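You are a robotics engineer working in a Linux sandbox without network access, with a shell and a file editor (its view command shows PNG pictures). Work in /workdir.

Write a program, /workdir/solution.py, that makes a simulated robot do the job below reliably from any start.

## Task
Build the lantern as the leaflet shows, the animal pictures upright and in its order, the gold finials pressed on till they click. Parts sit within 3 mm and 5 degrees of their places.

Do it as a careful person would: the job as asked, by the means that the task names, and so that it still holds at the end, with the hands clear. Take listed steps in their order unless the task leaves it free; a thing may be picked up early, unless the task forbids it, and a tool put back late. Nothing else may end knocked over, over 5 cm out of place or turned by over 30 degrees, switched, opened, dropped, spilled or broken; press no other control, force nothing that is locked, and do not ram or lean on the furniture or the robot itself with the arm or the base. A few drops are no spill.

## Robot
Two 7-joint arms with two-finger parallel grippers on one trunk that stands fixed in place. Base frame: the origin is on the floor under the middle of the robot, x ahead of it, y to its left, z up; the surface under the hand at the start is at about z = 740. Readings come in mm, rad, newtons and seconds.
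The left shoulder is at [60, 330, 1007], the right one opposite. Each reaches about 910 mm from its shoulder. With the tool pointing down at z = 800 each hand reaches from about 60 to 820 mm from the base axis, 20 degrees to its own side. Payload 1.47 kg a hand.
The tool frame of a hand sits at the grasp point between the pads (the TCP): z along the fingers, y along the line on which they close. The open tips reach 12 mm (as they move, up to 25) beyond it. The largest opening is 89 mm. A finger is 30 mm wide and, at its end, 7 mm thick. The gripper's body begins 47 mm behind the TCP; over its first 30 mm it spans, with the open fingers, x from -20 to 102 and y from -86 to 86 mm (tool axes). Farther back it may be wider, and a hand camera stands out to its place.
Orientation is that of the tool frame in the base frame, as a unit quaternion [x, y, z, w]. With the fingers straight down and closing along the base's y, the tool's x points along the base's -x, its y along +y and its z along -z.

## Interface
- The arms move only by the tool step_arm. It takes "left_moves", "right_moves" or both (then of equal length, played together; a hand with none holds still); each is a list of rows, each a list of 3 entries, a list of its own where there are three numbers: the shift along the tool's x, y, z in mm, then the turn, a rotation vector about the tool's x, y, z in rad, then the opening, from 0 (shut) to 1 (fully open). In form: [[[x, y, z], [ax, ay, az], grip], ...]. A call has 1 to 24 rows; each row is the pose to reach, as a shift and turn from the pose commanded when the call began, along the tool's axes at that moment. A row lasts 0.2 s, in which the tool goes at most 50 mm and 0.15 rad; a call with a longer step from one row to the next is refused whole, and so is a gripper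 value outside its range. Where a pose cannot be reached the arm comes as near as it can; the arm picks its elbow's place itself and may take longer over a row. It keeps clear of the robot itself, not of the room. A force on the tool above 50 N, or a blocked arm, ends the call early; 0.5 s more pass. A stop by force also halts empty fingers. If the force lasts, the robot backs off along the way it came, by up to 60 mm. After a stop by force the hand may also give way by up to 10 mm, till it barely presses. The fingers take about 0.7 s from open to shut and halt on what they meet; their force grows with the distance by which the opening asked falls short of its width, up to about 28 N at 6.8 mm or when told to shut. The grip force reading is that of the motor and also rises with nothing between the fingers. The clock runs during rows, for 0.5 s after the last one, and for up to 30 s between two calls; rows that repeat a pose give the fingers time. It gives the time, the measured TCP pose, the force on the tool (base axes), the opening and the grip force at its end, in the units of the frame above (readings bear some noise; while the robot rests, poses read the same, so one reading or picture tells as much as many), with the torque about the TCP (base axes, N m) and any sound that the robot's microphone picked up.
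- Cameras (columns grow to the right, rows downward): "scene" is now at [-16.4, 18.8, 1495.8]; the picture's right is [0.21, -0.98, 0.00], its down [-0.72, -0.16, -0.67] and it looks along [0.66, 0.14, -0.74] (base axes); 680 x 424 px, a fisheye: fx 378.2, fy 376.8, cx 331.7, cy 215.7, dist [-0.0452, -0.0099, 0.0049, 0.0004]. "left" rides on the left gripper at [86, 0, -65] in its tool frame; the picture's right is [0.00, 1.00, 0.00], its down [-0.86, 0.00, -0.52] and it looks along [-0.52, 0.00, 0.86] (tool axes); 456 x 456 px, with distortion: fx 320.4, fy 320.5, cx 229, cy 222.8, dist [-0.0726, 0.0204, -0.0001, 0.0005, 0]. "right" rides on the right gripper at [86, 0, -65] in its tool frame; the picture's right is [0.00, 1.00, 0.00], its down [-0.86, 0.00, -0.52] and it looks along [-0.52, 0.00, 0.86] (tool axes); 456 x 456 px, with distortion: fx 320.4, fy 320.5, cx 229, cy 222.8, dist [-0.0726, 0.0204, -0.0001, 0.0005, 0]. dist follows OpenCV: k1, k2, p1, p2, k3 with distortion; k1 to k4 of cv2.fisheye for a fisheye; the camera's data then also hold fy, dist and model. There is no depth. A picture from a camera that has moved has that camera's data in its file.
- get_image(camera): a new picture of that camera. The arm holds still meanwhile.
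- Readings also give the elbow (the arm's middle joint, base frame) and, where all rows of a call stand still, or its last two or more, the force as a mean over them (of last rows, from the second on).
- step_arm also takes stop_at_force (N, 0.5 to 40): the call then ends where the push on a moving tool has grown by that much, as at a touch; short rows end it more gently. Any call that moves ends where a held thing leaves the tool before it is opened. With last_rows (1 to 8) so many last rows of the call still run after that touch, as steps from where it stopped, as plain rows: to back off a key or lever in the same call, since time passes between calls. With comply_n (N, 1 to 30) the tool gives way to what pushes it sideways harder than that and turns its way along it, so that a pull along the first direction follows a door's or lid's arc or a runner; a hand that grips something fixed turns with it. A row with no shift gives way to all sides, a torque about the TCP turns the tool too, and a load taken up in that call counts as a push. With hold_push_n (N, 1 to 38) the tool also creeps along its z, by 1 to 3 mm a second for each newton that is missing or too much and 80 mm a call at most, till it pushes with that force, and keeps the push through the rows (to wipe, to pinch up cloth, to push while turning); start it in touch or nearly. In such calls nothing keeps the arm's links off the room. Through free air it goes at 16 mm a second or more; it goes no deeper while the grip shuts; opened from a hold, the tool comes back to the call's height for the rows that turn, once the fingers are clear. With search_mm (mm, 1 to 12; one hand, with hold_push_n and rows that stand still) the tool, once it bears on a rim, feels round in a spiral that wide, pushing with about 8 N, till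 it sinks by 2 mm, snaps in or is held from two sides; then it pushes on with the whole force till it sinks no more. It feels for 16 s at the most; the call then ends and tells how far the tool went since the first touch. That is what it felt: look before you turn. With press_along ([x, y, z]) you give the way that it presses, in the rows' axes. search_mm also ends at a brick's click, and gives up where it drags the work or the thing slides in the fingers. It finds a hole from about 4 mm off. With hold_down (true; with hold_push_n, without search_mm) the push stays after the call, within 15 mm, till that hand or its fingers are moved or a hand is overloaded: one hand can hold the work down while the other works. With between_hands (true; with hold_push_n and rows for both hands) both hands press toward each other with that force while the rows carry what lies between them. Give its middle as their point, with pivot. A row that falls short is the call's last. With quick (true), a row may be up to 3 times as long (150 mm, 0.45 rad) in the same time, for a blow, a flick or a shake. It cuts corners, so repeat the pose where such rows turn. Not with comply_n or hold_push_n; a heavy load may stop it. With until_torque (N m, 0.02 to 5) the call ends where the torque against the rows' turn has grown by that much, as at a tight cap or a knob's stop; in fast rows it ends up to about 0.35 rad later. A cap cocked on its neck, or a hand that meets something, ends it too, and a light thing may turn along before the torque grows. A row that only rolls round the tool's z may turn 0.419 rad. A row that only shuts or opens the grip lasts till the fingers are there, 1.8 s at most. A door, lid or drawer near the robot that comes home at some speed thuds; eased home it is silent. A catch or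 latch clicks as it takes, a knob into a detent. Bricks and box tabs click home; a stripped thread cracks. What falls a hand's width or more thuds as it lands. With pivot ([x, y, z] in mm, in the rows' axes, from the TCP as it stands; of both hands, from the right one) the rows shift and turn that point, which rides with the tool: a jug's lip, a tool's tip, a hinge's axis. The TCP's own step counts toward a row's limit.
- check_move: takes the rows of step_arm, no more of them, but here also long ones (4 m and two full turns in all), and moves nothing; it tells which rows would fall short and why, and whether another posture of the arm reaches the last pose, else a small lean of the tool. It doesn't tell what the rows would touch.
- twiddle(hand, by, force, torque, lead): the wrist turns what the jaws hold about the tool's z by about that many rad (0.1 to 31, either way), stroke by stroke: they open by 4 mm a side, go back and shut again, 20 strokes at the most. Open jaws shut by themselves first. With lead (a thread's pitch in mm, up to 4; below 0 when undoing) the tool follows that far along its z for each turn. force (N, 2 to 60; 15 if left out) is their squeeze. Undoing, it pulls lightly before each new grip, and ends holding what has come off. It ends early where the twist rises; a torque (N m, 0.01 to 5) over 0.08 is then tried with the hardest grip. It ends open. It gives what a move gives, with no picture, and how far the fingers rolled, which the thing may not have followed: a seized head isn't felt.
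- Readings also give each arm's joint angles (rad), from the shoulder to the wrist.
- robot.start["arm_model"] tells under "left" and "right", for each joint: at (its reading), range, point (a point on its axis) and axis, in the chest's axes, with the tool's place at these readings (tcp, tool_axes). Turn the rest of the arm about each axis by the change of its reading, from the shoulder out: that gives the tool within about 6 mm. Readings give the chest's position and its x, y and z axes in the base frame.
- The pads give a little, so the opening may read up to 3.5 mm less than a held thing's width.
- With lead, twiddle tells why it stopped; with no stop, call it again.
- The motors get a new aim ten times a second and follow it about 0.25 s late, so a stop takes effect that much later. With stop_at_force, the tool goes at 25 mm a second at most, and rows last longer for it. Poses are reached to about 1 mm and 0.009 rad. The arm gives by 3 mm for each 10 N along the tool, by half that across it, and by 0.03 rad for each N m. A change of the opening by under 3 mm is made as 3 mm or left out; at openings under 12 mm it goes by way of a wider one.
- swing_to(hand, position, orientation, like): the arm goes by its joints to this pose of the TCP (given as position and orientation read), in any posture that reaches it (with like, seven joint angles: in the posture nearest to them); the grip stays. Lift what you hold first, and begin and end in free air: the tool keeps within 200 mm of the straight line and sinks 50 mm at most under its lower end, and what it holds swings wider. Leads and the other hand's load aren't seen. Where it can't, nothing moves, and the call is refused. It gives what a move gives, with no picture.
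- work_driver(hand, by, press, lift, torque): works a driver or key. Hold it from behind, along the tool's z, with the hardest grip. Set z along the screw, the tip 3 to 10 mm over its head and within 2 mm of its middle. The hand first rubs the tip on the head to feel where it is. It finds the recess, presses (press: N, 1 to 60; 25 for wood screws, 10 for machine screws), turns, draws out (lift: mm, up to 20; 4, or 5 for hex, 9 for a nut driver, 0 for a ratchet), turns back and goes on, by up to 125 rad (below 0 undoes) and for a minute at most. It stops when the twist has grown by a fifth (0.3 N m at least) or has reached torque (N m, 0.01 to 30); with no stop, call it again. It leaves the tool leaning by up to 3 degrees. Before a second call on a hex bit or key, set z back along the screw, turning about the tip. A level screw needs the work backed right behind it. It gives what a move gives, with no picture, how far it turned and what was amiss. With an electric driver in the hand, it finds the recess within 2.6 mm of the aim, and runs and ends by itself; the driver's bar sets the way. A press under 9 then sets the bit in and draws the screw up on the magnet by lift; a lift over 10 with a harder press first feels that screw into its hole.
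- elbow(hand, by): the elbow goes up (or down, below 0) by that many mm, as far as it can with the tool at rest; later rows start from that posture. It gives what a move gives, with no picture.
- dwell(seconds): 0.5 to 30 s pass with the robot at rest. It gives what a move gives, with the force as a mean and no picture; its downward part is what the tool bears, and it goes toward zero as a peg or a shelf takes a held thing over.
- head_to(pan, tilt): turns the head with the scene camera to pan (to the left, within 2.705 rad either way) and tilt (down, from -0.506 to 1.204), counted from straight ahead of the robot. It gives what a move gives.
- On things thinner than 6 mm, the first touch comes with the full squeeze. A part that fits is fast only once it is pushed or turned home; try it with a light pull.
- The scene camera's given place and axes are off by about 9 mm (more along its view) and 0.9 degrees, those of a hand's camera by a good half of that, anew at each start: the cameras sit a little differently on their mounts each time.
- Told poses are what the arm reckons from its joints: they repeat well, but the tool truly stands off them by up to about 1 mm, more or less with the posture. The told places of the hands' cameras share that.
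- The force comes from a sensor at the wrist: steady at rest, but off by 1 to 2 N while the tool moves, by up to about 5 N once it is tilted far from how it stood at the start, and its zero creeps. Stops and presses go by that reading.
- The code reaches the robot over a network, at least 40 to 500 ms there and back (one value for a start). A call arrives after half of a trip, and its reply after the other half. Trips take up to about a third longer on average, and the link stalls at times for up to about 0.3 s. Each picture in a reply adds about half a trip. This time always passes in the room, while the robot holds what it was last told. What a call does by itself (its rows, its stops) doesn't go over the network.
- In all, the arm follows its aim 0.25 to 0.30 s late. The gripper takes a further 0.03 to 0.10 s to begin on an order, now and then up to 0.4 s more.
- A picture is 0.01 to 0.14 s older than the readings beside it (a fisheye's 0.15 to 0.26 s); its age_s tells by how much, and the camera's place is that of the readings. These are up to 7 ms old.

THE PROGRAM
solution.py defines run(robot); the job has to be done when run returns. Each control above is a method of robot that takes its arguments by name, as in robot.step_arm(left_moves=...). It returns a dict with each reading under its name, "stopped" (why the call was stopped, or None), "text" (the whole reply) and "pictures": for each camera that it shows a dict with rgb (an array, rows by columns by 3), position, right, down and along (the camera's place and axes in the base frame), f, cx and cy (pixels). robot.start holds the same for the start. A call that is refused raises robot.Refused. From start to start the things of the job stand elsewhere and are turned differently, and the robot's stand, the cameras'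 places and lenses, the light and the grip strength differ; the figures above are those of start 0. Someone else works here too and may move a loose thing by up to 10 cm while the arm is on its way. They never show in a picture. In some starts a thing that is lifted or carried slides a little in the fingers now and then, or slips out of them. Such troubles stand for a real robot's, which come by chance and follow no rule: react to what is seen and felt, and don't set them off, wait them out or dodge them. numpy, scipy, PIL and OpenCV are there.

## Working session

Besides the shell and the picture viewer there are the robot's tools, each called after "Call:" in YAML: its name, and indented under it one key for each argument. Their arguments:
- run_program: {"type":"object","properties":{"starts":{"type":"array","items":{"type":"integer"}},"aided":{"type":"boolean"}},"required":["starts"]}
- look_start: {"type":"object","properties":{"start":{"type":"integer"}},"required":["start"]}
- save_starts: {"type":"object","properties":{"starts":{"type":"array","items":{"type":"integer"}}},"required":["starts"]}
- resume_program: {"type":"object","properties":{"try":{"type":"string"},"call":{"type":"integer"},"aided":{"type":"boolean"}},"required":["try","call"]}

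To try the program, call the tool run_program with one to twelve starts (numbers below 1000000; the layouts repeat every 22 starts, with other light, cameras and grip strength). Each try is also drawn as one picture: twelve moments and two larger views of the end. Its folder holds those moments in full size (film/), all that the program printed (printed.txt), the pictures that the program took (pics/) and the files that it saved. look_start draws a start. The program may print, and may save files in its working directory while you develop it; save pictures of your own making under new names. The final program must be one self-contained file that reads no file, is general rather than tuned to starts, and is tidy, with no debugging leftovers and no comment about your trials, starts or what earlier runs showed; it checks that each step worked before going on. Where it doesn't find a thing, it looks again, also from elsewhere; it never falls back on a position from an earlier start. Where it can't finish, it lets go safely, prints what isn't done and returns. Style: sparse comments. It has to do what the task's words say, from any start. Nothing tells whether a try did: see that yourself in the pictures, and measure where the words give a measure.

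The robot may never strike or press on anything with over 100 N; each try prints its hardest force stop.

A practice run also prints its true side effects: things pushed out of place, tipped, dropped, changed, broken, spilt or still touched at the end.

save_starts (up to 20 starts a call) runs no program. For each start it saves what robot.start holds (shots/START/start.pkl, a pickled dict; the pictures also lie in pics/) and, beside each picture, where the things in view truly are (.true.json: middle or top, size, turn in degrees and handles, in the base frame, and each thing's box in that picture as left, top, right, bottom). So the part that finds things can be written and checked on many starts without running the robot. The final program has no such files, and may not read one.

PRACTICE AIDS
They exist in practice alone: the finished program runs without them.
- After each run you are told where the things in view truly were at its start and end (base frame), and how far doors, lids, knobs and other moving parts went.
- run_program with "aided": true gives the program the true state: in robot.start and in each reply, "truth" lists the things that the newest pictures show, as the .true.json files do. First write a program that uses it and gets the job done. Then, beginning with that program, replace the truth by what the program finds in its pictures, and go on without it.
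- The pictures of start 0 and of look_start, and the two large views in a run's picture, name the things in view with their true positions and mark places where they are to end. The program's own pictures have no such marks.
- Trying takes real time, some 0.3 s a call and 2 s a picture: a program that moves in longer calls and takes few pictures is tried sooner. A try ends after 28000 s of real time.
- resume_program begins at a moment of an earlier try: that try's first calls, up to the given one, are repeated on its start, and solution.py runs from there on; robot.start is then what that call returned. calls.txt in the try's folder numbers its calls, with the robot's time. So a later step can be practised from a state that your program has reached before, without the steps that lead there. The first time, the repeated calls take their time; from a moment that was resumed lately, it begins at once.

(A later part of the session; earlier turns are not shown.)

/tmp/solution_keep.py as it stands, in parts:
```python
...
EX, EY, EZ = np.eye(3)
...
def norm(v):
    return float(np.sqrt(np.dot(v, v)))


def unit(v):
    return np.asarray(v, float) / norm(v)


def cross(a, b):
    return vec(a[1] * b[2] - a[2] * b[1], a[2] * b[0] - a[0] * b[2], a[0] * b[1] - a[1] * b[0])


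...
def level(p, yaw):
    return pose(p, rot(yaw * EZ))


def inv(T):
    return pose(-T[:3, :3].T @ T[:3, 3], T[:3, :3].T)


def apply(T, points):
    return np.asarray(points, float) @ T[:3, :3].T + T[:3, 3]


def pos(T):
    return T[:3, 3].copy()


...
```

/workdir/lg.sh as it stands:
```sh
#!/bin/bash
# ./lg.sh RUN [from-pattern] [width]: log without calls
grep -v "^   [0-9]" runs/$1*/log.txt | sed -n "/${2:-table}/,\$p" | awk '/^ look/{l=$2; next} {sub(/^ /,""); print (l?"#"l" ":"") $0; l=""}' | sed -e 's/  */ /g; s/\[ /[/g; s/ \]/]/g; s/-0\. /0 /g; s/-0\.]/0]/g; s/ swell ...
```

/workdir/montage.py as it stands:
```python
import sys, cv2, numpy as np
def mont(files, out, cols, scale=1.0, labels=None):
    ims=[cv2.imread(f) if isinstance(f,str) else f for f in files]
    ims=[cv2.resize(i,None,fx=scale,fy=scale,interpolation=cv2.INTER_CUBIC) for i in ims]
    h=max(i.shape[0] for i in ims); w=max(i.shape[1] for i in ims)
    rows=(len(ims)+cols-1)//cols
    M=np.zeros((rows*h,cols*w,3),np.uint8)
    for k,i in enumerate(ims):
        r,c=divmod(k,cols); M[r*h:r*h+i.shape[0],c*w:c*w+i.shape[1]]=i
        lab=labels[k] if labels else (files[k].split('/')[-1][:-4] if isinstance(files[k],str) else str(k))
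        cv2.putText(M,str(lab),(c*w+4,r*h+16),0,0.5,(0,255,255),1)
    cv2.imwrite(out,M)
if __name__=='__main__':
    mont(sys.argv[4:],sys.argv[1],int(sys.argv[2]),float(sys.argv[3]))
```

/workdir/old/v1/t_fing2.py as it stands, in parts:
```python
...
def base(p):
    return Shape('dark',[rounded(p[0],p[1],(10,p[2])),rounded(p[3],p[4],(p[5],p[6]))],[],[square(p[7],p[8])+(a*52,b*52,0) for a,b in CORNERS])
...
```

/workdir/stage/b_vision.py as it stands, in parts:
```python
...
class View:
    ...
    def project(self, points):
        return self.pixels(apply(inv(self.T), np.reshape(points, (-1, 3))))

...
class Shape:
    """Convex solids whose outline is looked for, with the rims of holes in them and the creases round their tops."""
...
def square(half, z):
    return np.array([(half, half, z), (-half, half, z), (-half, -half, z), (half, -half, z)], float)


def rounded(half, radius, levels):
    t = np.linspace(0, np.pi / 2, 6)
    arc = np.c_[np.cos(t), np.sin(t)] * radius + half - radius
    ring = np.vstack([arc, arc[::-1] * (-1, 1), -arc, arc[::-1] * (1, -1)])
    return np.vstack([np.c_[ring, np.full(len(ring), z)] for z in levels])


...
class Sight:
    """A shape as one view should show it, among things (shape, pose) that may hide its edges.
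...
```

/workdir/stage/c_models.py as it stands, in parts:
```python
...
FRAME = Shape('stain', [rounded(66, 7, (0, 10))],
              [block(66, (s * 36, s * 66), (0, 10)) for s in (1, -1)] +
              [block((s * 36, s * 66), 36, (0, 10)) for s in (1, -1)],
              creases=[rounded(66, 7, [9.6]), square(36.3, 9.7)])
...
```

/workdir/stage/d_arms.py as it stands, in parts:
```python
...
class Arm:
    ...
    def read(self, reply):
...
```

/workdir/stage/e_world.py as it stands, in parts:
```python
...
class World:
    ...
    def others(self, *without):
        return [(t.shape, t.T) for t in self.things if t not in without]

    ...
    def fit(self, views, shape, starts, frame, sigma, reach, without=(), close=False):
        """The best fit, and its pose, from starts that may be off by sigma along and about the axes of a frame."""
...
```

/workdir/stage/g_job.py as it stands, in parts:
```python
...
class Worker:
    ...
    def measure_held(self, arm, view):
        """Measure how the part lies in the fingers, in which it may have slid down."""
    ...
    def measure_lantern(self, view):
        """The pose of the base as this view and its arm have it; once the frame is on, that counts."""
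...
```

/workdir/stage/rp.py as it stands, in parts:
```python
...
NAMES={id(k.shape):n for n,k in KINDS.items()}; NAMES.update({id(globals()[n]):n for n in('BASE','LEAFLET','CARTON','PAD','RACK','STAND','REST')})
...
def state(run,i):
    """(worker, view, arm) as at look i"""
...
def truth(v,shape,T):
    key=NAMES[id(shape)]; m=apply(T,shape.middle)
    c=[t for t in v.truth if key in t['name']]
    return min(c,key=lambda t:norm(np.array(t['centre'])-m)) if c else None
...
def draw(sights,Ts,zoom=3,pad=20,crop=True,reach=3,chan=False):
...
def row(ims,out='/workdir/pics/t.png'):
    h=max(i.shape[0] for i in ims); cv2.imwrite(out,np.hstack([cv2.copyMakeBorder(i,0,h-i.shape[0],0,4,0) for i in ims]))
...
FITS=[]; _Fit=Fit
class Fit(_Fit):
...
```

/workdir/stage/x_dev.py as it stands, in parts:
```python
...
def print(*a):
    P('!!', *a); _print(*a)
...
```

```bash
cd /workdir; for s in 0 101 103; do echo == $s; ./lg.sh "027_start$s/" PLAN 120 2>/dev/null | head -0; grep -v "^   [0-9]" runs/027_start$s/log.txt | awk '/PLAN finial/{exit} /LOWER/{printf "%s:%s/%s ", $2,$6,$8} /END |MISSED|NOT SHOWN|PRESS|!!/{printf "{%s} ", $0} END{print ""}' | sed 's/  */ /g'; done; grep -v "^   [0-9]" runs/027_start0/log.txt | sed -n '/PLAN finial/,$p' | awk '/^ look/{l=$2; next} {sub(/^ /,""); print (l?"#"l" ":"") $0; l=""}' | sed -e 's/  */ /g; s/\[ /[/g; s/ \]/]/g; s/ swell / sw /' | cut -c1-130 | grep -v "^find" | head -90
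```

```text
== 0
candle:13.7/1.1 { MISSED [-0.1 -0. ] next [1. 0.]} candle:-1.1/0.7 post:0.6/-0.9 post:1.1/-0.8 post:0.1/-0.5 post:0.7/-0.8 rabbit:0.1/-0.3 dog:0.4/-0.6 cat:-0.8/0.8 bear:0.2/-0.3 rail:-0.4/0.2 rail:22.2/0.4 { END 1.0 [0.05, 0.25, -0.01]} { MISSED [-0.1 0.4] next [-1.5 -0.2]} rail:-0.5/0.2 rail:-0.3/0.2 rail:-0.9/0.4 frame:1.3/-1.4 
== 101
candle:13.5/-0.4 post:-3.2/14.3 { PRESS post height -0.6 clicks 0} post:0.2/-1.3 post:14.5/-1.0 { MISSED [0.6 0.3] next [-0.8 -0.2]} post:-0.8/-0.4 post:0.8/-1.0 rabbit:-0.4/-0.5 dog:0.4/-1.2 cat:-10.1/18.2 { PRESS cat height -0.4 clicks 0} bear:0.1/-0.3 rail:22.2/0.5 { END 1.0 [0.25, 0.04, 0.02]} { MISSED [ 0.2 -0.1] next [-1.2 0. ]} rail:0.2/0.3 rail:23.1/0.7 { END 1.0 [0.05, 0.27, -0.01]} { MISSED [0.6 0.7] next [-1. -0.2]} rail:0.1/0.5 rail:0.2/-0.7 rail:0.7/-1.2 frame:0.1/-0.0 
== 103
{!! candle: it went astray} candle:13.9/0.0 { MISSED [-0.1 0.7] next [ 0. -0.8]} candle:-0.7/-0.4 post:0.3/-0.6 post:0.6/-0.7 post:0.5/1.5 post:0.4/-0.5 rabbit:-0.0/-0.2 dog:0.5/14.5 cat:0.3/-0.8 bear:0.4/-0.5 rail:-0.2/0.1 rail:-0.8/0.4 rail:0.4/2.4 rail:22.1/-0.7 { END 1.0 [0.13, 0.04, 0.03]} { MISSED [-0.3 0.1] next [-1.8 -0.2]} rail:2.1/-3.8 frame:-0.0/-0.5 
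PLAN finial [419. 261.] -> [490. 149.] ['l5:0.8', 'l5:1.2'] 12s call 369 real 876
#62 FIT locate finial 0.77 54 moved [0.4 -0. -0.] deg [2. 0. 0.] sw -0.29 ERR [0.3 0.4 -0.]
FIT locate finial 0.81 56 moved [0. 0.1 -0.] deg [-0.9 0. -0.] sw -0.22 ERR [0.4 0.4 -0.]
#63 HELD finial 0.54 51 moved [2.8 2.8 -0.4] deg [-0.1 0. 0.] ERR [3. 2.9 -0.4] was ERR [0.2 0. -0.1]
LANTERN 0.69 325 [0.1 -0.1 0.4] -0.55 deg sw 0.07 -> [541.5 201.1] -0.32
LOWER finial from 12 short 11.0 slid 0.4 off [0.7 0.1]
#64 HELD finial 0.65 65 moved [1.2 1.3 -0.] deg [0.1 -0. 0.] ERR [4.3 4.9 -0.5] was ERR [3.1 3.6 -0.5]
MISSED [0.1 -0.1] next [-0.5 0.8]
LOWER finial from 11 short 0.5 slid 0.4 off [0.5 -0.1]
#65 LANTERN 0.66 376 [-0.5 -0.9 0.2] 0.15 deg sw 0.03 -> [541. 200.3] -0.17
FIT shows finial 0.53 27 moved [-0.3 -0.2 -0.5] deg [-0.1 0. -0.] sw -0.04 ERR [0.5 1.3 -1.8]
PRESS finial height -0.2 clicks 1
PLAN finial [688. 74.] -> [593. 252.] ['l0:0.0', 'l0:0.0', 'l5:0.0', 'l5:2.0'] 11s call 404 real 969
#66 FIT locate finial 0.69 50 moved [3.4 -0. -0.] deg [-167.9 -0. -0.] sw -0.10 ERR [192.2 -68.8 -161.]
FIT locate finial 0.80 55 moved [0.1 -0. -0.] deg [-1.3 0. 0.] sw -0.12 ERR [192.3 -68.8 -161.]
!! finial: it lies otherwise than it seemed
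PLAN finial [668. 81.] -> [593. 252.] ['l1:0.0', 'l1:0.0', 'l5:0.0', 'l5:2.0'] 10s call 408 real 992
#67 FIT locate finial 0.68 49 moved [-0. 0.8 -0.] deg [4.1 0. -0.] sw -0.34 ERR [192.2 -68. -161.]
FIT locate finial 0.61 42 moved [0.1 0.6 -0.] deg [-0.7 0. 0.] sw -0.23 ERR [192.2 -67.8 -161.]
#68 HELD finial 0.53 49 moved [2.1 0. -1.3] deg [0. 0. -0.] ERR [-82.5 -129.9 -112.8] was ERR [-84.6 -129.9 -111.5]
LOWER finial from 12 short -1.4 slid 1.3 off [0.5 -0.7]
#69 FIT locate finial 0.68 48 moved [-1.4 -3.2 -0.] deg [-0.8 0. -0.] sw -0.27 ERR [-85.9 -133.2 -161.]
FIT locate finial 0.71 47 moved [-0. -0.5 -0.] deg [-0.2 -0. -0.] sw -0.17 ERR [-85.9 -133.3 -161.]
#70 HELD finial 0.70 61 moved [-2.9 -2.4 -1.] deg [-0.5 -0. -0.1] ERR [101.9 101.5 35.7] was ERR [104.8 103.9 36.8]
LANTERN 0.54 265 [-2.3 -0.6 0.4] 0.21 deg sw 0.00 -> [538.7 199.7] 0.04
LOWER finial from 12 short 0.5 slid 1.0 off [0.5 -0.5]
#71 LANTERN 0.56 353 [0.8 0.1 0.2] 0.12 deg sw 0.00 -> [539.5 199.7] 0.16
FIT shows finial 0.47 25 moved [0.1 0.2 -0.3] deg [0. 0. 0.] sw -0.03 ERR [103.4 105.1 -0.6]
NOT SHOWN
PRESS finial height -0.2 clicks 1
PLAN finial [759. 132.] -> [592. 148.] ['l4:0.6', 'l4:0.0', 'r2:0.0', 'r2:3.6'] 6s call 453 real 1105
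#72 FIT locate finial 0.87 59 moved [-0.1 0.8 -0.] deg [3.2 0. 0.] sw -0.69 ERR [277.7 -26.1 -161.]
FIT locate finial 0.60 39 moved [0.5 0.3 -0.] deg [0.3 0. 0.] sw -0.18 ERR [278.3 -26.2 -161.]
#73 HELD finial 0.57 47 moved [2.3 -0. -3.] deg [-0. -0. 0.] ERR [-81. -129.6 -114.] was ERR [-83.3 -129.6 -111.]
LOWER finial from 12 short -3.2 slid 3.0 off [0.2 -0.1]
#74 FIT locate finial 0.65 45 moved [-1.8 1.6 -0.] deg [-1. 0. -0.] sw -0.07 ERR [-218.3 -67.4 -0.]
FIT locate finial 0.70 47 moved [-0. -0.5 -0.] deg [-1.2 0. -0.] sw -0.03 ERR [-218.4 -67.5 -0.]
#75 HELD finial 0.50 38 moved [-0.3 5.5 -0.5] deg [-0. 0. 0.1] ERR [103.9 5. 35.] was ERR [104.2 -0.5 35.5]
LANTERN 0.70 366 [0.6 0.6 0.1] -0.05 deg sw 0.01 -> [540.1 200.4] 0.11
LOWER finial from 12 short 11.4 slid 0.5 off [1.4 -0.1]
#76 HELD finial 0.72 55 moved [0.2 1.5 -0.2] deg [-0.2 -0. -0.1] ERR [104.5 1.2 10.7] was ERR [104.3 -0.3 10.9]
MISSED [0.8 0.2] next [-0.8 -0.2]
LOWER finial from 11 short 10.6 slid 0.7 off [0.3 1.1]
MISSED [-1.8 0.] next [-0.2 -0.5]
LOWER finial from 11 short 11.2 slid 0.7 off [0.4 0.9]
MISSED [-0.9 -0.2] next [0.2 -1.2]
LOWER finial from 11 short 11.0 slid 0.7 off [0.3 0.1]
MISSED [0.3 -1.1] next [0. 1.5]
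LOWER finial from 11 short 11.1 slid 0.7 off [0.5 0.1]
MISSED [0.1 1.8] next [2. -0.2]
LOWER finial from 11 short 11.0 slid 0.7 off [1. 0.1]
MISSED [2. 0.9] next [-1. -1.8]
LOWER finial from 11 short 10.9 slid 0.7 off [0.3 0.1]
MISSED [-0.8 -1.6] next [-1. 1.2]
LOWER finial from 11 short 11.0 slid 0.7 off [1.1 0.7]
MISSED [-1.5 2.3] next [1.8 -1.2]
LOWER finial from 11 short 10.9 slid 0.7 off [1.2 -0.]
MISSED [2. -0.3] next [-0.2 0.8]
LOWER finial from 11 short 10.9 slid 0.7 off [0.7 0.7]
MISSED [-0.8 1.1] next [1.2 -2.]
!! finial: it does not go in
PLAN finial [593. 150.] -> [592. 148.] ['r10:0.0', 'r10:1.6'] 0s call 512 real 1291
#77 HELD finial 0.66 45 moved [-0.3 0.5 -0.1] deg [0.1 0. 0.1] ERR [104.2 1.2 36.2] was ERR [104.5 0.7 36.3]
LANTERN 0.74 358 [0.5 -0.3 0.1] 0.10 deg sw 0.01 -> [540.5 200.1] 0.20
LOWER finial from 12 short 10.8 slid 0.8 off [0.8 0.1]
#78 HELD finial 0.68 51 moved [0.2 1. -0.3] deg [-0.1 0. -0.1] ERR [105.8 1.3 10.2] was ERR [105.6 0.3 10.4]
MISSED [0.1 0.7] next [0. -0.8]
LOWER finial from 11 short 10.5 slid 1.1 off [0.6 0.4]
MISSED [-0.2 -0.2] next [1. -0.8]
LOWER finial from 11 short 10.5 slid 1.1 off [0.7 -0.3]
MISSED [1.3 -0.2] next [-0.5 -1.2]
LOWER finial from 10 short 10.6 slid 1.1 off [0.2 -0.]
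MISSED [-0.3 -1.2] next [-1.8 0.5]
LOWER finial from 11 short 10.4 slid 1.1 off [0.5 0.3]
MISSED [-1.8 1.2] next [0.8 1.8]
LOWER finial from 10 short 10.4 slid 1.1 off [0.6 0.7]
MISSED [0.2 2.6] next [-1.8 -0.8]
LOWER finial from 10 short 10.4 slid 1.1 off [1.9 0.7]
MISSED [-2.4 1.] next [-1.8 -1.]
LOWER finial from 10 short 10.4 slid 1.1 off [0.9 -0.]
MISSED [-1.6 -0.2] next [1. -1.8]
LOWER finial from 10 short 10.3 slid 1.1 off [1. 0.9]
MISSED [0.3 -0.8] next [1.8 1.2]
LOWER finial from 10 short 10.2 slid 1.1 off [1.1 0.1]
MISSED [1.8 2.3] next [1.5 -1.8]
!! finial: it does not go in
#79 HELD finial 0.67 52 moved [-0.9 0.3 3.8] deg [-0.2 -0. -0.] ERR [-218.7 -66.9 54.2] was ERR [-217.9 -67.1 50.3]
LOWER finial from 12 short -4.2 slid -2.7 off [0.1 0.5]
PLAN finial [414. 19.] -> [488. 252.] ['l5:0.8', 'l5:1.2'] 6s call 548 real 1443
#80 FIT locate finial 0.70 50 moved [-0.6 -0. -0.] deg [-1.1 0. -0.] sw -0.28 ERR [-219. -67.5 -0.]
```

```bash
cd /workdir/stage && cat > t4.py <<'E'
from rp import *
ims=[]
for r,i in [a.split(':') for a in sys.argv[1:]]:
    w,v,a=state('027_start'+r+'/',int(i)) if 0 else state('027_start'+r,int(i)); p=a.part
    im=draw([Sight(v,p.shape,w.world.others(p),True)],[p.T],zoom=4,crop=False)
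    u,vv=(455-v.project(p.middle)[0]).astype(int)*4
    ims.append(im[max(vv-250,0):vv+450,u-200:u+200])
row(ims)
E
python3 t4.py 0:63 0:68 0:70 0:75 0:76
```

```text
(no output)
```

View /workdir/pics/t.png

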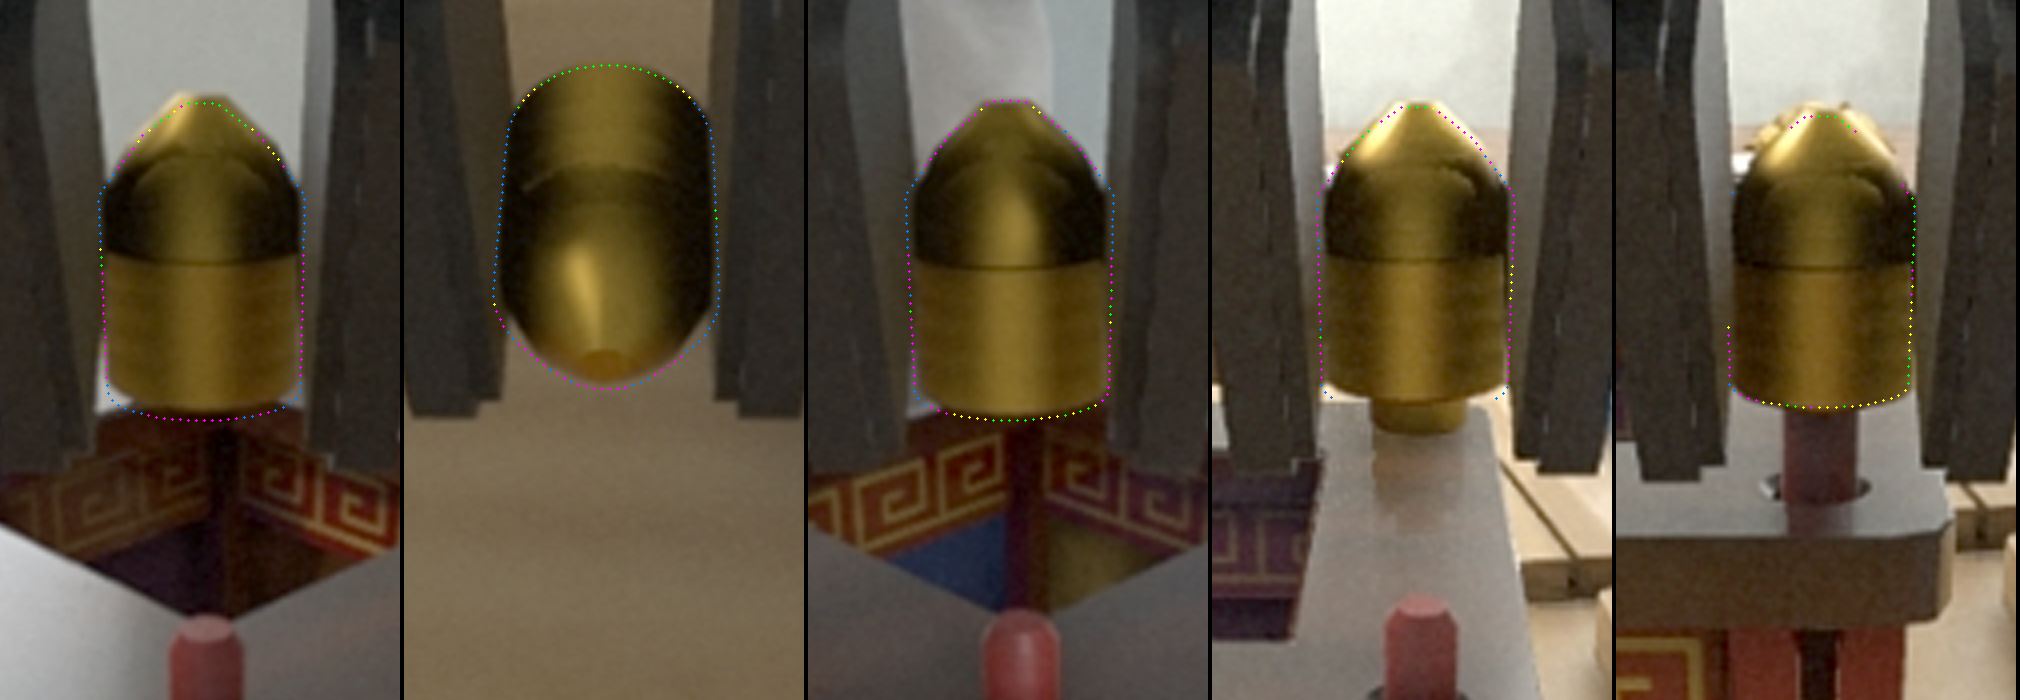

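```bash
cd /workdir/stage && cat > t5.py <<'E'
from rp import *
def seats(runs):
    for r in runs:
        d=glob.glob('/workdir/runs/%s*'%r)[0]; L=open(d+'/log.txt').read().split('\n')
        for j,l in enumerate(L):
            if l.startswith(' HELD') and L[j+1].startswith(' LANTERN'): yield r,int(L[j-1].split()[1])
if __name__=='__main__':
  for r,i in seats(sys.argv[1:]):
    w,v,a=state(r,i); p=a.part; name=NAMES[id(p.shape)]
    t=truth(v,p.shape,p.T)
    if t is None or norm(t['centre']-p.middle)>30: continue
    c=np.array(t['centre'])-(0,0,13*(name=='candle')); e0=p.middle-c; w.measure_held(a,v); e1=p.middle-c
    b0=pos(w.base.T); B=w.measure_lantern(v); true=np.round(b0/10)*10; eb=pos(B)-true
    side=a.at[:3,1]; R=np.array([unit(cross(side,EZ)),side,EZ]); cam=np.sign(R[0]@(pos(v.T)-p.middle)); R[:2]*=cam
    print(r[9:],i,name,a.name[0],'%.0f'%np.degrees(np.arcsin(a.at[2,0])),'pick',R@e0,'held',R@e1,'lantern',R@eb,'old',(R@(b0-true))[:2],'NET pick %.1f held %.1f'%((R@(e0-eb))[0],(R@(e1-eb))[0]))
E
python3 t5.py 027_start0 027_start101 027_start103 | sed -e 's/  */ /g; s/\[ /[/g; s/ \]/]/g'
```

```text
0 19 candle l 0 pick [-1.3 0.1 1.2] held [-1.2 0.1 0.1] lantern [-0.2 0.5 0.5] old [0.2 -0.] NET pick -1.1 held -1.0
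0 23 post l -0 pick [-0.7 -0.2 0.3] held [0.4 -0.1 1.2] lantern [0.2 -0.3 0.4] old [0.2 0.3] NET pick -0.9 held 0.2
0 26 post l 0 pick [-0.9 -0. -0.1] held [0.4 -0.1 0.7] lantern [-0.1 0.5 -0.2] old [0.1 -0.1] NET pick -0.9 held 0.5
0 29 post l 0 pick [-0.7 0.6 -0.] held [-0.3 0.8 0.5] lantern [0.2 0.2 0.3] old [-0.7 0.5] NET pick -0.9 held -0.6
0 32 post l -0 pick [-0.8 0.3 -0.8] held [-0.4 0.6 -0.] lantern [-0.4 0.4 -0.1] old [-0. 0.1] NET pick -0.4 held 0.0
0 35 rabbit l -0 pick [-0.2 0.4 -0.7] held [-0.5 0.2 -0.4] lantern [-0.8 -0.2 -0.] old [0.2 0.4] NET pick 0.6 held 0.3
0 38 dog l 0 pick [-0.7 -0.1 -0.1] held [-0.6 -0.2 0.5] lantern [-0.7 -0.2 -0.] old [-0.4 0.2] NET pick -0.0 held 0.1
0 41 cat l 0 pick [-0.4 0.6 0.3] held [-1.7 0.9 -0.5] lantern [-0.1 0.2 0.1] old [0. 0.3] NET pick -0.3 held -1.6
0 44 bear l 15 pick [-0.1 0. 0.1] held [-0.2 -0.4 0.4] lantern [-0.2 -0.1 0.2] old [0.3 0.3] NET pick 0.1 held -0.0
0 47 rail l 0 pick [0.1 0.2 0.1] held [0.1 0. -0.1] lantern [-0.3 0. 0.2] old [0.1 -0.1] NET pick 0.4 held 0.4
0 50 rail l -0 pick [-0.1 0.1 0.3] held [-1.2 -0. -0.2] lantern [-0.5 -0. 0.3] old [-0.2 0.3] NET pick 0.3 held -0.7
0 54 rail l -0 pick [-0.7 0.5 0.1] held [-1. 0.3 -0.1] lantern [-0.2 -0.2 0.1] old [0.1 0.2] NET pick -0.6 held -0.8
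0 57 rail r 25 pick [0.2 -0.3 -0.2] held [-0.3 -0.3 -0.6] lantern [-0.1 0. 0.3] old [0.4 0.] NET pick 0.3 held -0.2
0 60 frame l -0 pick [0.2 -0.1 -0.2] held [0.5 -0.1 1.2] lantern [0.3 0.4 0.1] old [-0.1 -0.1] NET pick -0.2 held 0.1
0 63 finial l -30 pick [-0.2 0.1 -0.1] held [-4.2 0.1 -0.4] lantern [-1.9 0.3 0.4] old [-1.9 0.1] NET pick 1.7 held -2.3
101 19 candle l 0 pick [-0.3 -1.6 0.5] held [-0.4 -1.5 0.9] lantern [0.7 -1.2 1.5] old [0.5 -0.4] NET pick -1.0 held -1.1
101 23 post l -0 pick [-0.4 -0.9 11.5] held [0.1 -1. -2.8] lantern [0.3 -1.5 1.] old [0.6 -1.2] NET pick -0.7 held -0.1
101 26 post l 0 pick [-0.8 -1.6 0.3] held [0.8 -1.4 1.6] lantern [0.9 -0.7 1.3] old [0.3 -1.4] NET pick -1.8 held -0.1
101 29 post l 0 pick [-0.6 -1.1 0.2] held [0.4 -1.1 1.2] lantern [0.8 -1.8 1.] old [0.6 -1.1] NET pick -1.4 held -0.4
101 33 post l 0 pick [-0.4 -1.3 0.3] held [0.4 -1.3 1.3] lantern [0.8 -1.2 0.4] old [0.7 -1.6] NET pick -1.2 held -0.4
101 36 rabbit l -0 pick [0.2 -0.2 -0.9] held [-1. -0.2 -0.4] lantern [-1.3 -0.4 0.7] old [-1.5 -0.7] NET pick 1.4 held 0.3
101 39 dog l -0 pick [1.2 1.7 0.1] held [1.6 1.8 1.3] lantern [0.7 1.5 0.7] old [-0.1 0.6] NET pick 0.5 held 1.0
101 42 cat l 15 pick [1.6 -0.1 0.2] held [0.3 0.4 -18.1] lantern [1.5 0.2 0.4] old [1.7 -1.2] NET pick 0.1 held -1.2
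101 47 bear l 0 pick [-0.3 -1.7 0.4] held [-0.1 -1.4 0.6] lantern [0.4 -1.7 0.7] old [0.4 -1.8] NET pick -0.7 held -0.5
101 50 rail l 0 pick [-1.1 0.4 1.2] held [-1. 0.6 0.7] lantern [-0.7 -0.1 0.5] old [-1.1 -1.1] NET pick -0.3 held -0.3
101 54 rail l 0 pick [0.3 1.7 1.4] held [0.1 1.9 0.7] lantern [1.2 1.9 0.6] old [-0.2 0.5] NET pick -0.9 held -1.2
101 58 rail l 0 pick [1.4 -0.6 0.4] held [1.1 -0.5 1.] lantern [1.8 -0.2 0.2] old [1.7 -1.] NET pick -0.4 held -0.7
101 61 rail l 15 pick [-0.3 -1. 0.3] held [0.6 -0.8 1.5] lantern [0.4 -1.1 0.6] old [-0.3 -1.7] NET pick -0.6 held 0.2
101 64 frame l 0 pick [0.2 -1.4 0.] held [0.5 -1.3 0.] lantern [0.2 -1.7 -0.] old [-0.1 -1.5] NET pick -0.0 held 0.3
101 78 finial l -30 pick [-0.2 1.6 0.1] held [-3. 1.8 -0.3] lantern [-0.7 0.5 0.2] old [-0.5 0.9] NET pick 0.5 held -2.2
103 22 candle r -0 pick [0. -0. 0.9] held [-0.9 0.1 0.9] lantern [0.4 -0.4 1.4] old [1.1 -0.4] NET pick -0.4 held -1.3
103 26 post l 0 pick [-0.9 -0.3 0.2] held [-0. -0.3 0.8] lantern [0.1 -0.1 0.2] old [0.7 0.1] NET pick -1.0 held -0.1
103 29 post l 0 pick [-0.4 0.1 0.2] held [0.2 0.1 0.8] lantern [-0.4 -0.1 0.] old [-0.3 -0.4] NET pick -0.1 held 0.6
103 32 post l 1 pick [-0.2 -0.2 2.7] held [0.8 -0.1 1.2] lantern [0.3 -0.5 0.4] old [-0.5 0.1] NET pick -0.4 held 0.5
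103 35 post l 0 pick [-0.3 0.3 0.4] held [-0.1 0.4 0.9] lantern [-0.2 0.1 0.1] old [0.2 0.3] NET pick -0.1 held 0.1
103 38 rabbit l -0 pick [-0.4 0.2 -0.7] held [-0.7 0.4 -0.5] lantern [-0.4 -0.3 0.] old [0.2 0.2] NET pick 0.0 held -0.3
103 41 dog l 0 pick [-0.7 0.2 15.5] held [-0.4 0.2 1.] lantern [0.2 0.4 0.1] old [-0.1 0.1] NET pick -0.8 held -0.6
103 44 cat r 25 pick [-1.2 -0.2 0.1] held [-1.5 -0.3 0.8] lantern [-0.2 -0.4 0.4] old [-0.3 0.1] NET pick -1.0 held -1.3
103 47 bear r 25 pick [-0.2 -0.4 0.1] held [-0.2 -0. 0.6] lantern [1.1 0.1 0.2] old [0.5 -0.3] NET pick -1.3 held -1.4
103 50 rail l -0 pick [-0.3 -0.4 -0.3] held [-0.6 -0.2 -0.4] lantern [-0.1 0.2 0.1] old [-0.1 -0.6] NET pick -0.2 held -0.5
103 53 rail l 0 pick [0.1 0.4 0.2] held [-0.5 0.4 -0.2] lantern [-0.1 0.4 0.2] old [-0.1 0.3] NET pick 0.2 held -0.4
103 56 rail r 15 pick [-0.3 0.3 3.5] held [-0.6 0.2 1.1] lantern [1. 0.4 0.3] old [0. -0.1] NET pick -1.3 held -1.5
103 59 rail r 26 pick [-0.9 -0.1 -0.8] held [-1.2 -0.5 -0.1] lantern [-0.1 -0.4 0.6] old [-0.1 -0.7] NET pick -0.8 held -1.1
103 63 frame r 0 pick [-0.5 -0.9 0.1] held [-0. -0.8 0.6] lantern [0.6 -0.8 0.5] old [-0.3 -0.5] NET pick -1.1 held -0.7
103 78 finial l -30 pick [0. 0.4 0.] held [-5.5 0.3 -1.] lantern [-0.3 0.1 0.2] old [0.3 -0.] NET pick 0.4 held -5.2
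103 80 finial l -30 pick [-6. -0.3 -1.5] held [-4.8 -0.4 -1.5] lantern [-0.8 -0.6 0.2] old [-0.2 0.3] NET pick -5.3 held -4.0
103 94 finial r -30 pick [-0.8 0. 0.9] held [-6.5 0.1 0.4] lantern [-2.3 -0.6 0.3] old [-1. 0.1] NET pick 1.6 held -4.2
103 98 finial r -30 pick [-1. -0.6 1.2] held [-6.3 -0.7 0.7] lantern [-2.8 -0.4 0.2] old [-2.3 -0.7] NET pick 1.8 held -3.5
103 100 finial r -30 pick [-6.7 0.6 0.2] held [-7.5 0.2 0.3] lantern [-2.5 -0.1 0.2] old [-2.8 -0.4] NET pick -4.2 held -5.0
103 104 finial r -30 pick [0.3 -0.2 1.1] held [-6.3 -0.4 0.5] lantern [-2.9 -0.3 0.3] old [-2.5 -0.1] NET pick 3.2 held -3.4
```

```bash
cd /workdir/stage && grep -A3 "^ look 61 " ../runs/027_start0/log.txt | cut -c1-150; cat > t4.py <<'E'
from rp import *
ims=[]
for r,i in [a.split(':') for a in sys.argv[1:]]:
    w,v,a=state('027_start'+r,int(i)); B=w.measure_lantern(v); p=[t for t in w.built if t.shape is FRAME][0]
    print(pos(B),FITS[-1].score)
    ims.append(draw([Sight(v,p.shape,w.world.others(p),True)],[B@w.built[p]],zoom=2,crop=False)[100:])
row(ims)
E
python3 t4.py 0:61 103:94
```

```text
 look 61 left call 369
 LANTERN 0.83 484 [1.1 0.8 0.1] 0.34 deg swell 0.00 -> [541.4 201.2] 0.23
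 FIT shows frame 0.94 529 moved [ 0.  -0.1  0.2] deg [-0.3  0.4  0.2] swell 0.00 ERR [0.4 1.1 0.3]
PLAN finial [419. 261.] -> [490. 149.] ['l5:0.8', 'l5:1.2'] 12s call 369 real 876
[541.4 201.2 740.1] 0.8296504121884988
[592.3 100.7 740.3] 0.5046136560803681
```

View /workdir/pics/t.png

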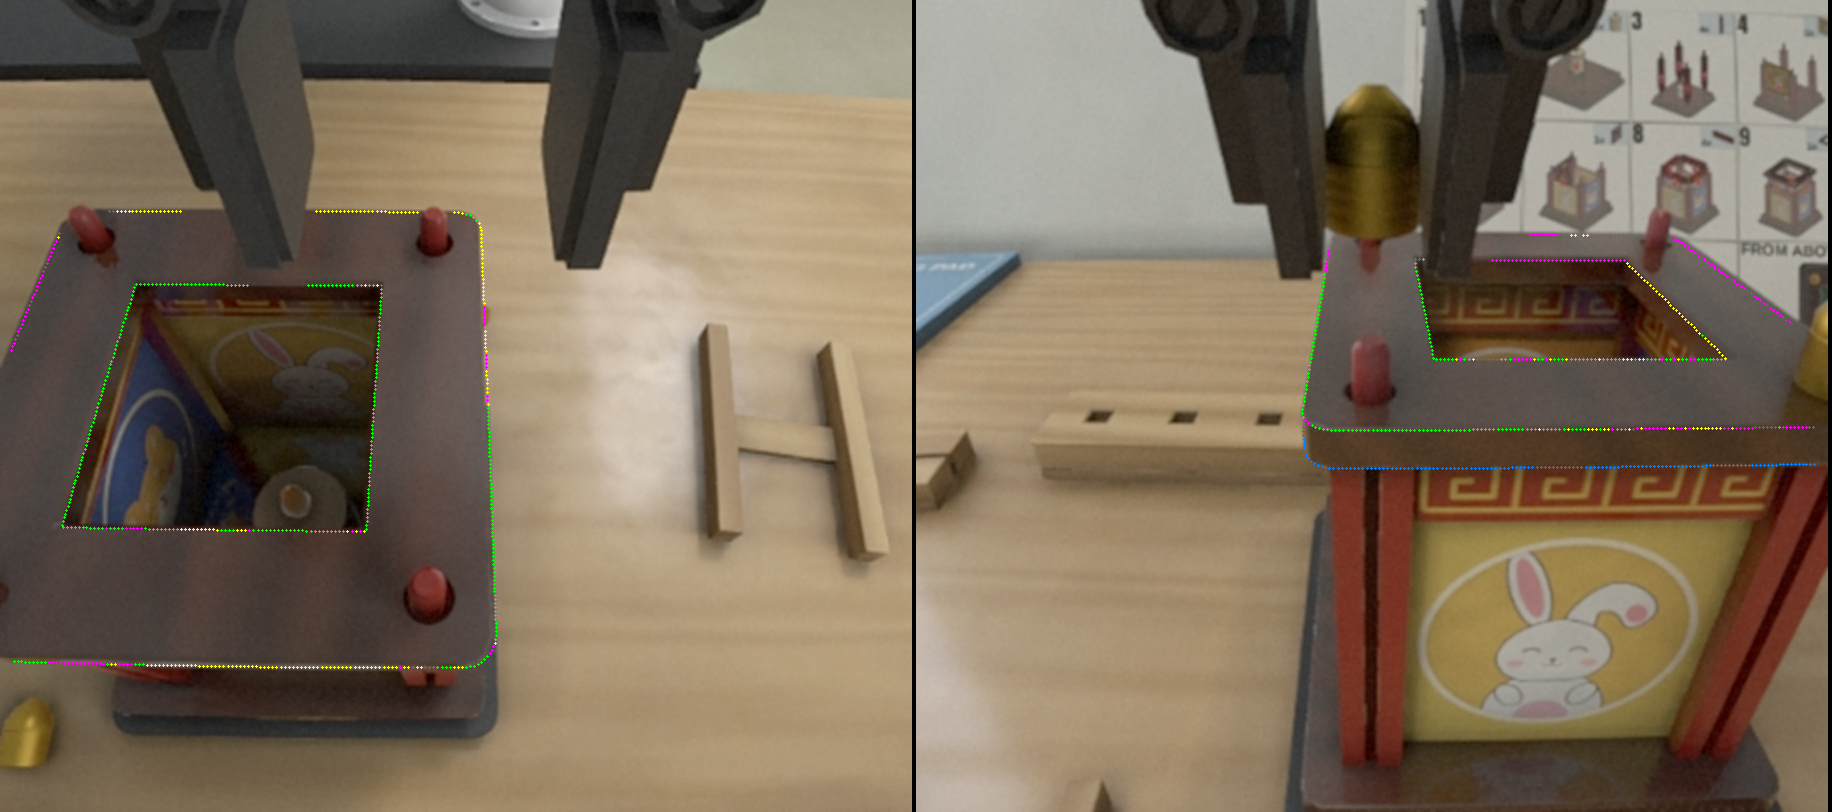

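```bash
cd /workdir/stage && cat > t6.py <<'E'
from rp import *
S=[]
for r in ('027_start0','027_start101','027_start103'):
    L=open(glob.glob('/workdir/runs/%s*'%r)[0]+'/log.txt').read().split('\n'); i=None
    for l in L:
        if l.startswith(' look'): i=int(l.split()[1])
        if l.startswith(' LANTERN') and i>55:
            w,v,a=state(r,i); f=[t for t in w.built if t.shape is FRAME]
            t=truth(v,FRAME,f[0].T) if f else None
            if t: S.append((w,v,f[0],t,a))
print(len(S))
for h1,z1,h2,z2 in ((66,9.6,36.3,9.7),(65.6,9.6,36.3,9.7),(65.3,9.8,36.3,9.7),(65.6,9.6,36,10),(65.6,10,36,10),(65.6,9.2,36,10),(65.6,9.6,36.5,9.5),(65.3,9.5,36,10),(65,10,36,10)):
    sh=Shape('stain',FRAME.points[None,FRAME.solids[0]],FRAME.blocks,creases=[rounded(h1,7,[z1]),square(h2,z2)]); out={0:[],1:[]}
    for w,v,f,t,a in S:
        T=f.T; fit=Fit([Sight(v,sh,w.world.others(f),True)],lambda x:[inv(v.T)@T@level(x[:3],x[3])],(3,3,.5,.015),10)
        e=apply(T@level(fit.x[:3],fit.x[3]),sh.middle)-t['centre']; d=unit(v.T[:3,2]*(1,1,0))
        out[int(v.T[2,2]>-0.7)].append((fit.score,e@d,e[2]))
    print(h1,z1,h2,z2,*['%d: %s sd %.2f'%(len(o),np.mean(o,0).round(2).tolist(),np.std(o,0)[1]) for o in out.values()])
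E
python3 t6.py; grep -h "PRESS\|swing_to was" ../runs/027*/log.txt | tr '\n' ' ' | cut -c1-900; grep -B12 "cannot get at" ../runs/027_start0/log.txt | cut -c1-140 | tail -9;  grep -B4 -m1 "swing_to was" ../runs/027_start101/log.txt | cut -c1-140
```

```text
33
66 9.6 36.3 9.7 3: [0.7, -1.01, 0.23] sd 0.54 30: [0.62, 0.73, 0.18] sd 1.06
65.6 9.6 36.3 9.7 3: [0.76, -0.71, 0.11] sd 0.55 30: [0.63, 0.38, 0.19] sd 1.11
65.3 9.8 36.3 9.7 3: [0.72, -0.9, 0.18] sd 0.51 30: [0.61, -0.04, 0.19] sd 1.18
65.6 9.6 36 10 3: [0.71, -0.97, 0.19] sd 0.67 30: [0.58, 0.42, 0.11] sd 1.02
65.6 10 36 10 3: [0.68, -0.94, 0.25] sd 0.61 30: [0.63, -0.08, 0.11] sd 1.11
65.6 9.2 36 10 3: [0.73, -0.96, 0.19] sd 0.63 30: [0.53, 0.94, 0.05] sd 0.99
65.6 9.6 36.5 9.5 3: [0.74, -0.64, 0.05] sd 0.50 30: [0.62, 0.42, 0.27] sd 1.19
65.3 9.5 36 10 3: [0.65, -0.97, 0.09] sd 0.58 30: [0.57, 0.25, 0.05] sd 0.98
65 10 36 10 3: [0.65, 0.34, 0.18] sd 0.60 30: [0.57, -0.44, 0.03] sd 1.16
 PRESS finial height -0.2 clicks 1  PRESS finial height -0.2 clicks 1  PRESS finial height -0.4 clicks 1  PRESS post height -0.6 clicks 0  PRESS cat height -0.4 clicks 0  PRESS finial height -0.4 clicks 1 !! finial: swing_to was refused: it found no way there; nothing moved !! finial: swing_to was refused: it found no way there; nothing moved !! finial: swing_to was refused: it found no way there; nothing moved  PRESS finial height -0.2 clicks 1  PRESS finial height -0.2 clicks 1  PRESS finial height -0.4 clicks 1 
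 look 87 right call 627
 HELD finial 0.44 23 moved [ 0.3 -0.2 -0.3] deg [-0.1 -0.  -0. ] ERR [106.2  -7.8   7.4] was ERR [105.9  -7.5   7.7]
   628 step_ r 8 12 t1237 [594.1 133.  928.3] F [-0.6 -0.7  2.1] g 18.0 STOP 
   629 step_ r 1  t1238 [593.4 132.8 927.5] F [-0.3 -0.2  0.4] g 28.8  
   630 step_ r 8  t1241 [ 592.5  132.8 1002.7] F [-0.3 -0.4  0.2] g 28.8  
 look 88 right call 632
 LANTERN 0.71 398 [-0.4  0.6  0.1] -0.28 deg swell -0.02 -> [539.5 200.7] 0.23
 FIT shows finial 0.57 29 moved [-0.9  0.1 -0. ] deg [-0.1  0.  -0. ] swell -0.06 ERR [102.9   1.   -0.5]
!! finial: the fingertips cannot get at it
   445 step_ r 2  t998 [523.7 -83.9 829.8] F [-0.2  2.8 -1.1] g 33.9  
   446 step_ r 13 5 t1002 [524.7 -83.5 767.6] F [-0.1  3.  -1.2] g 33.9  
   447 step_ r 1  t1004 [524.5 -83.6 767.7] F [ 0.   3.  -1.3] g 18.0  
   448 step_ r 8  t1006 [524.2 -83.1 842.3] F [-0.3  3.  -1.6] g 18.0  
!! finial: swing_to was refused: it found no way there; nothing moved
```

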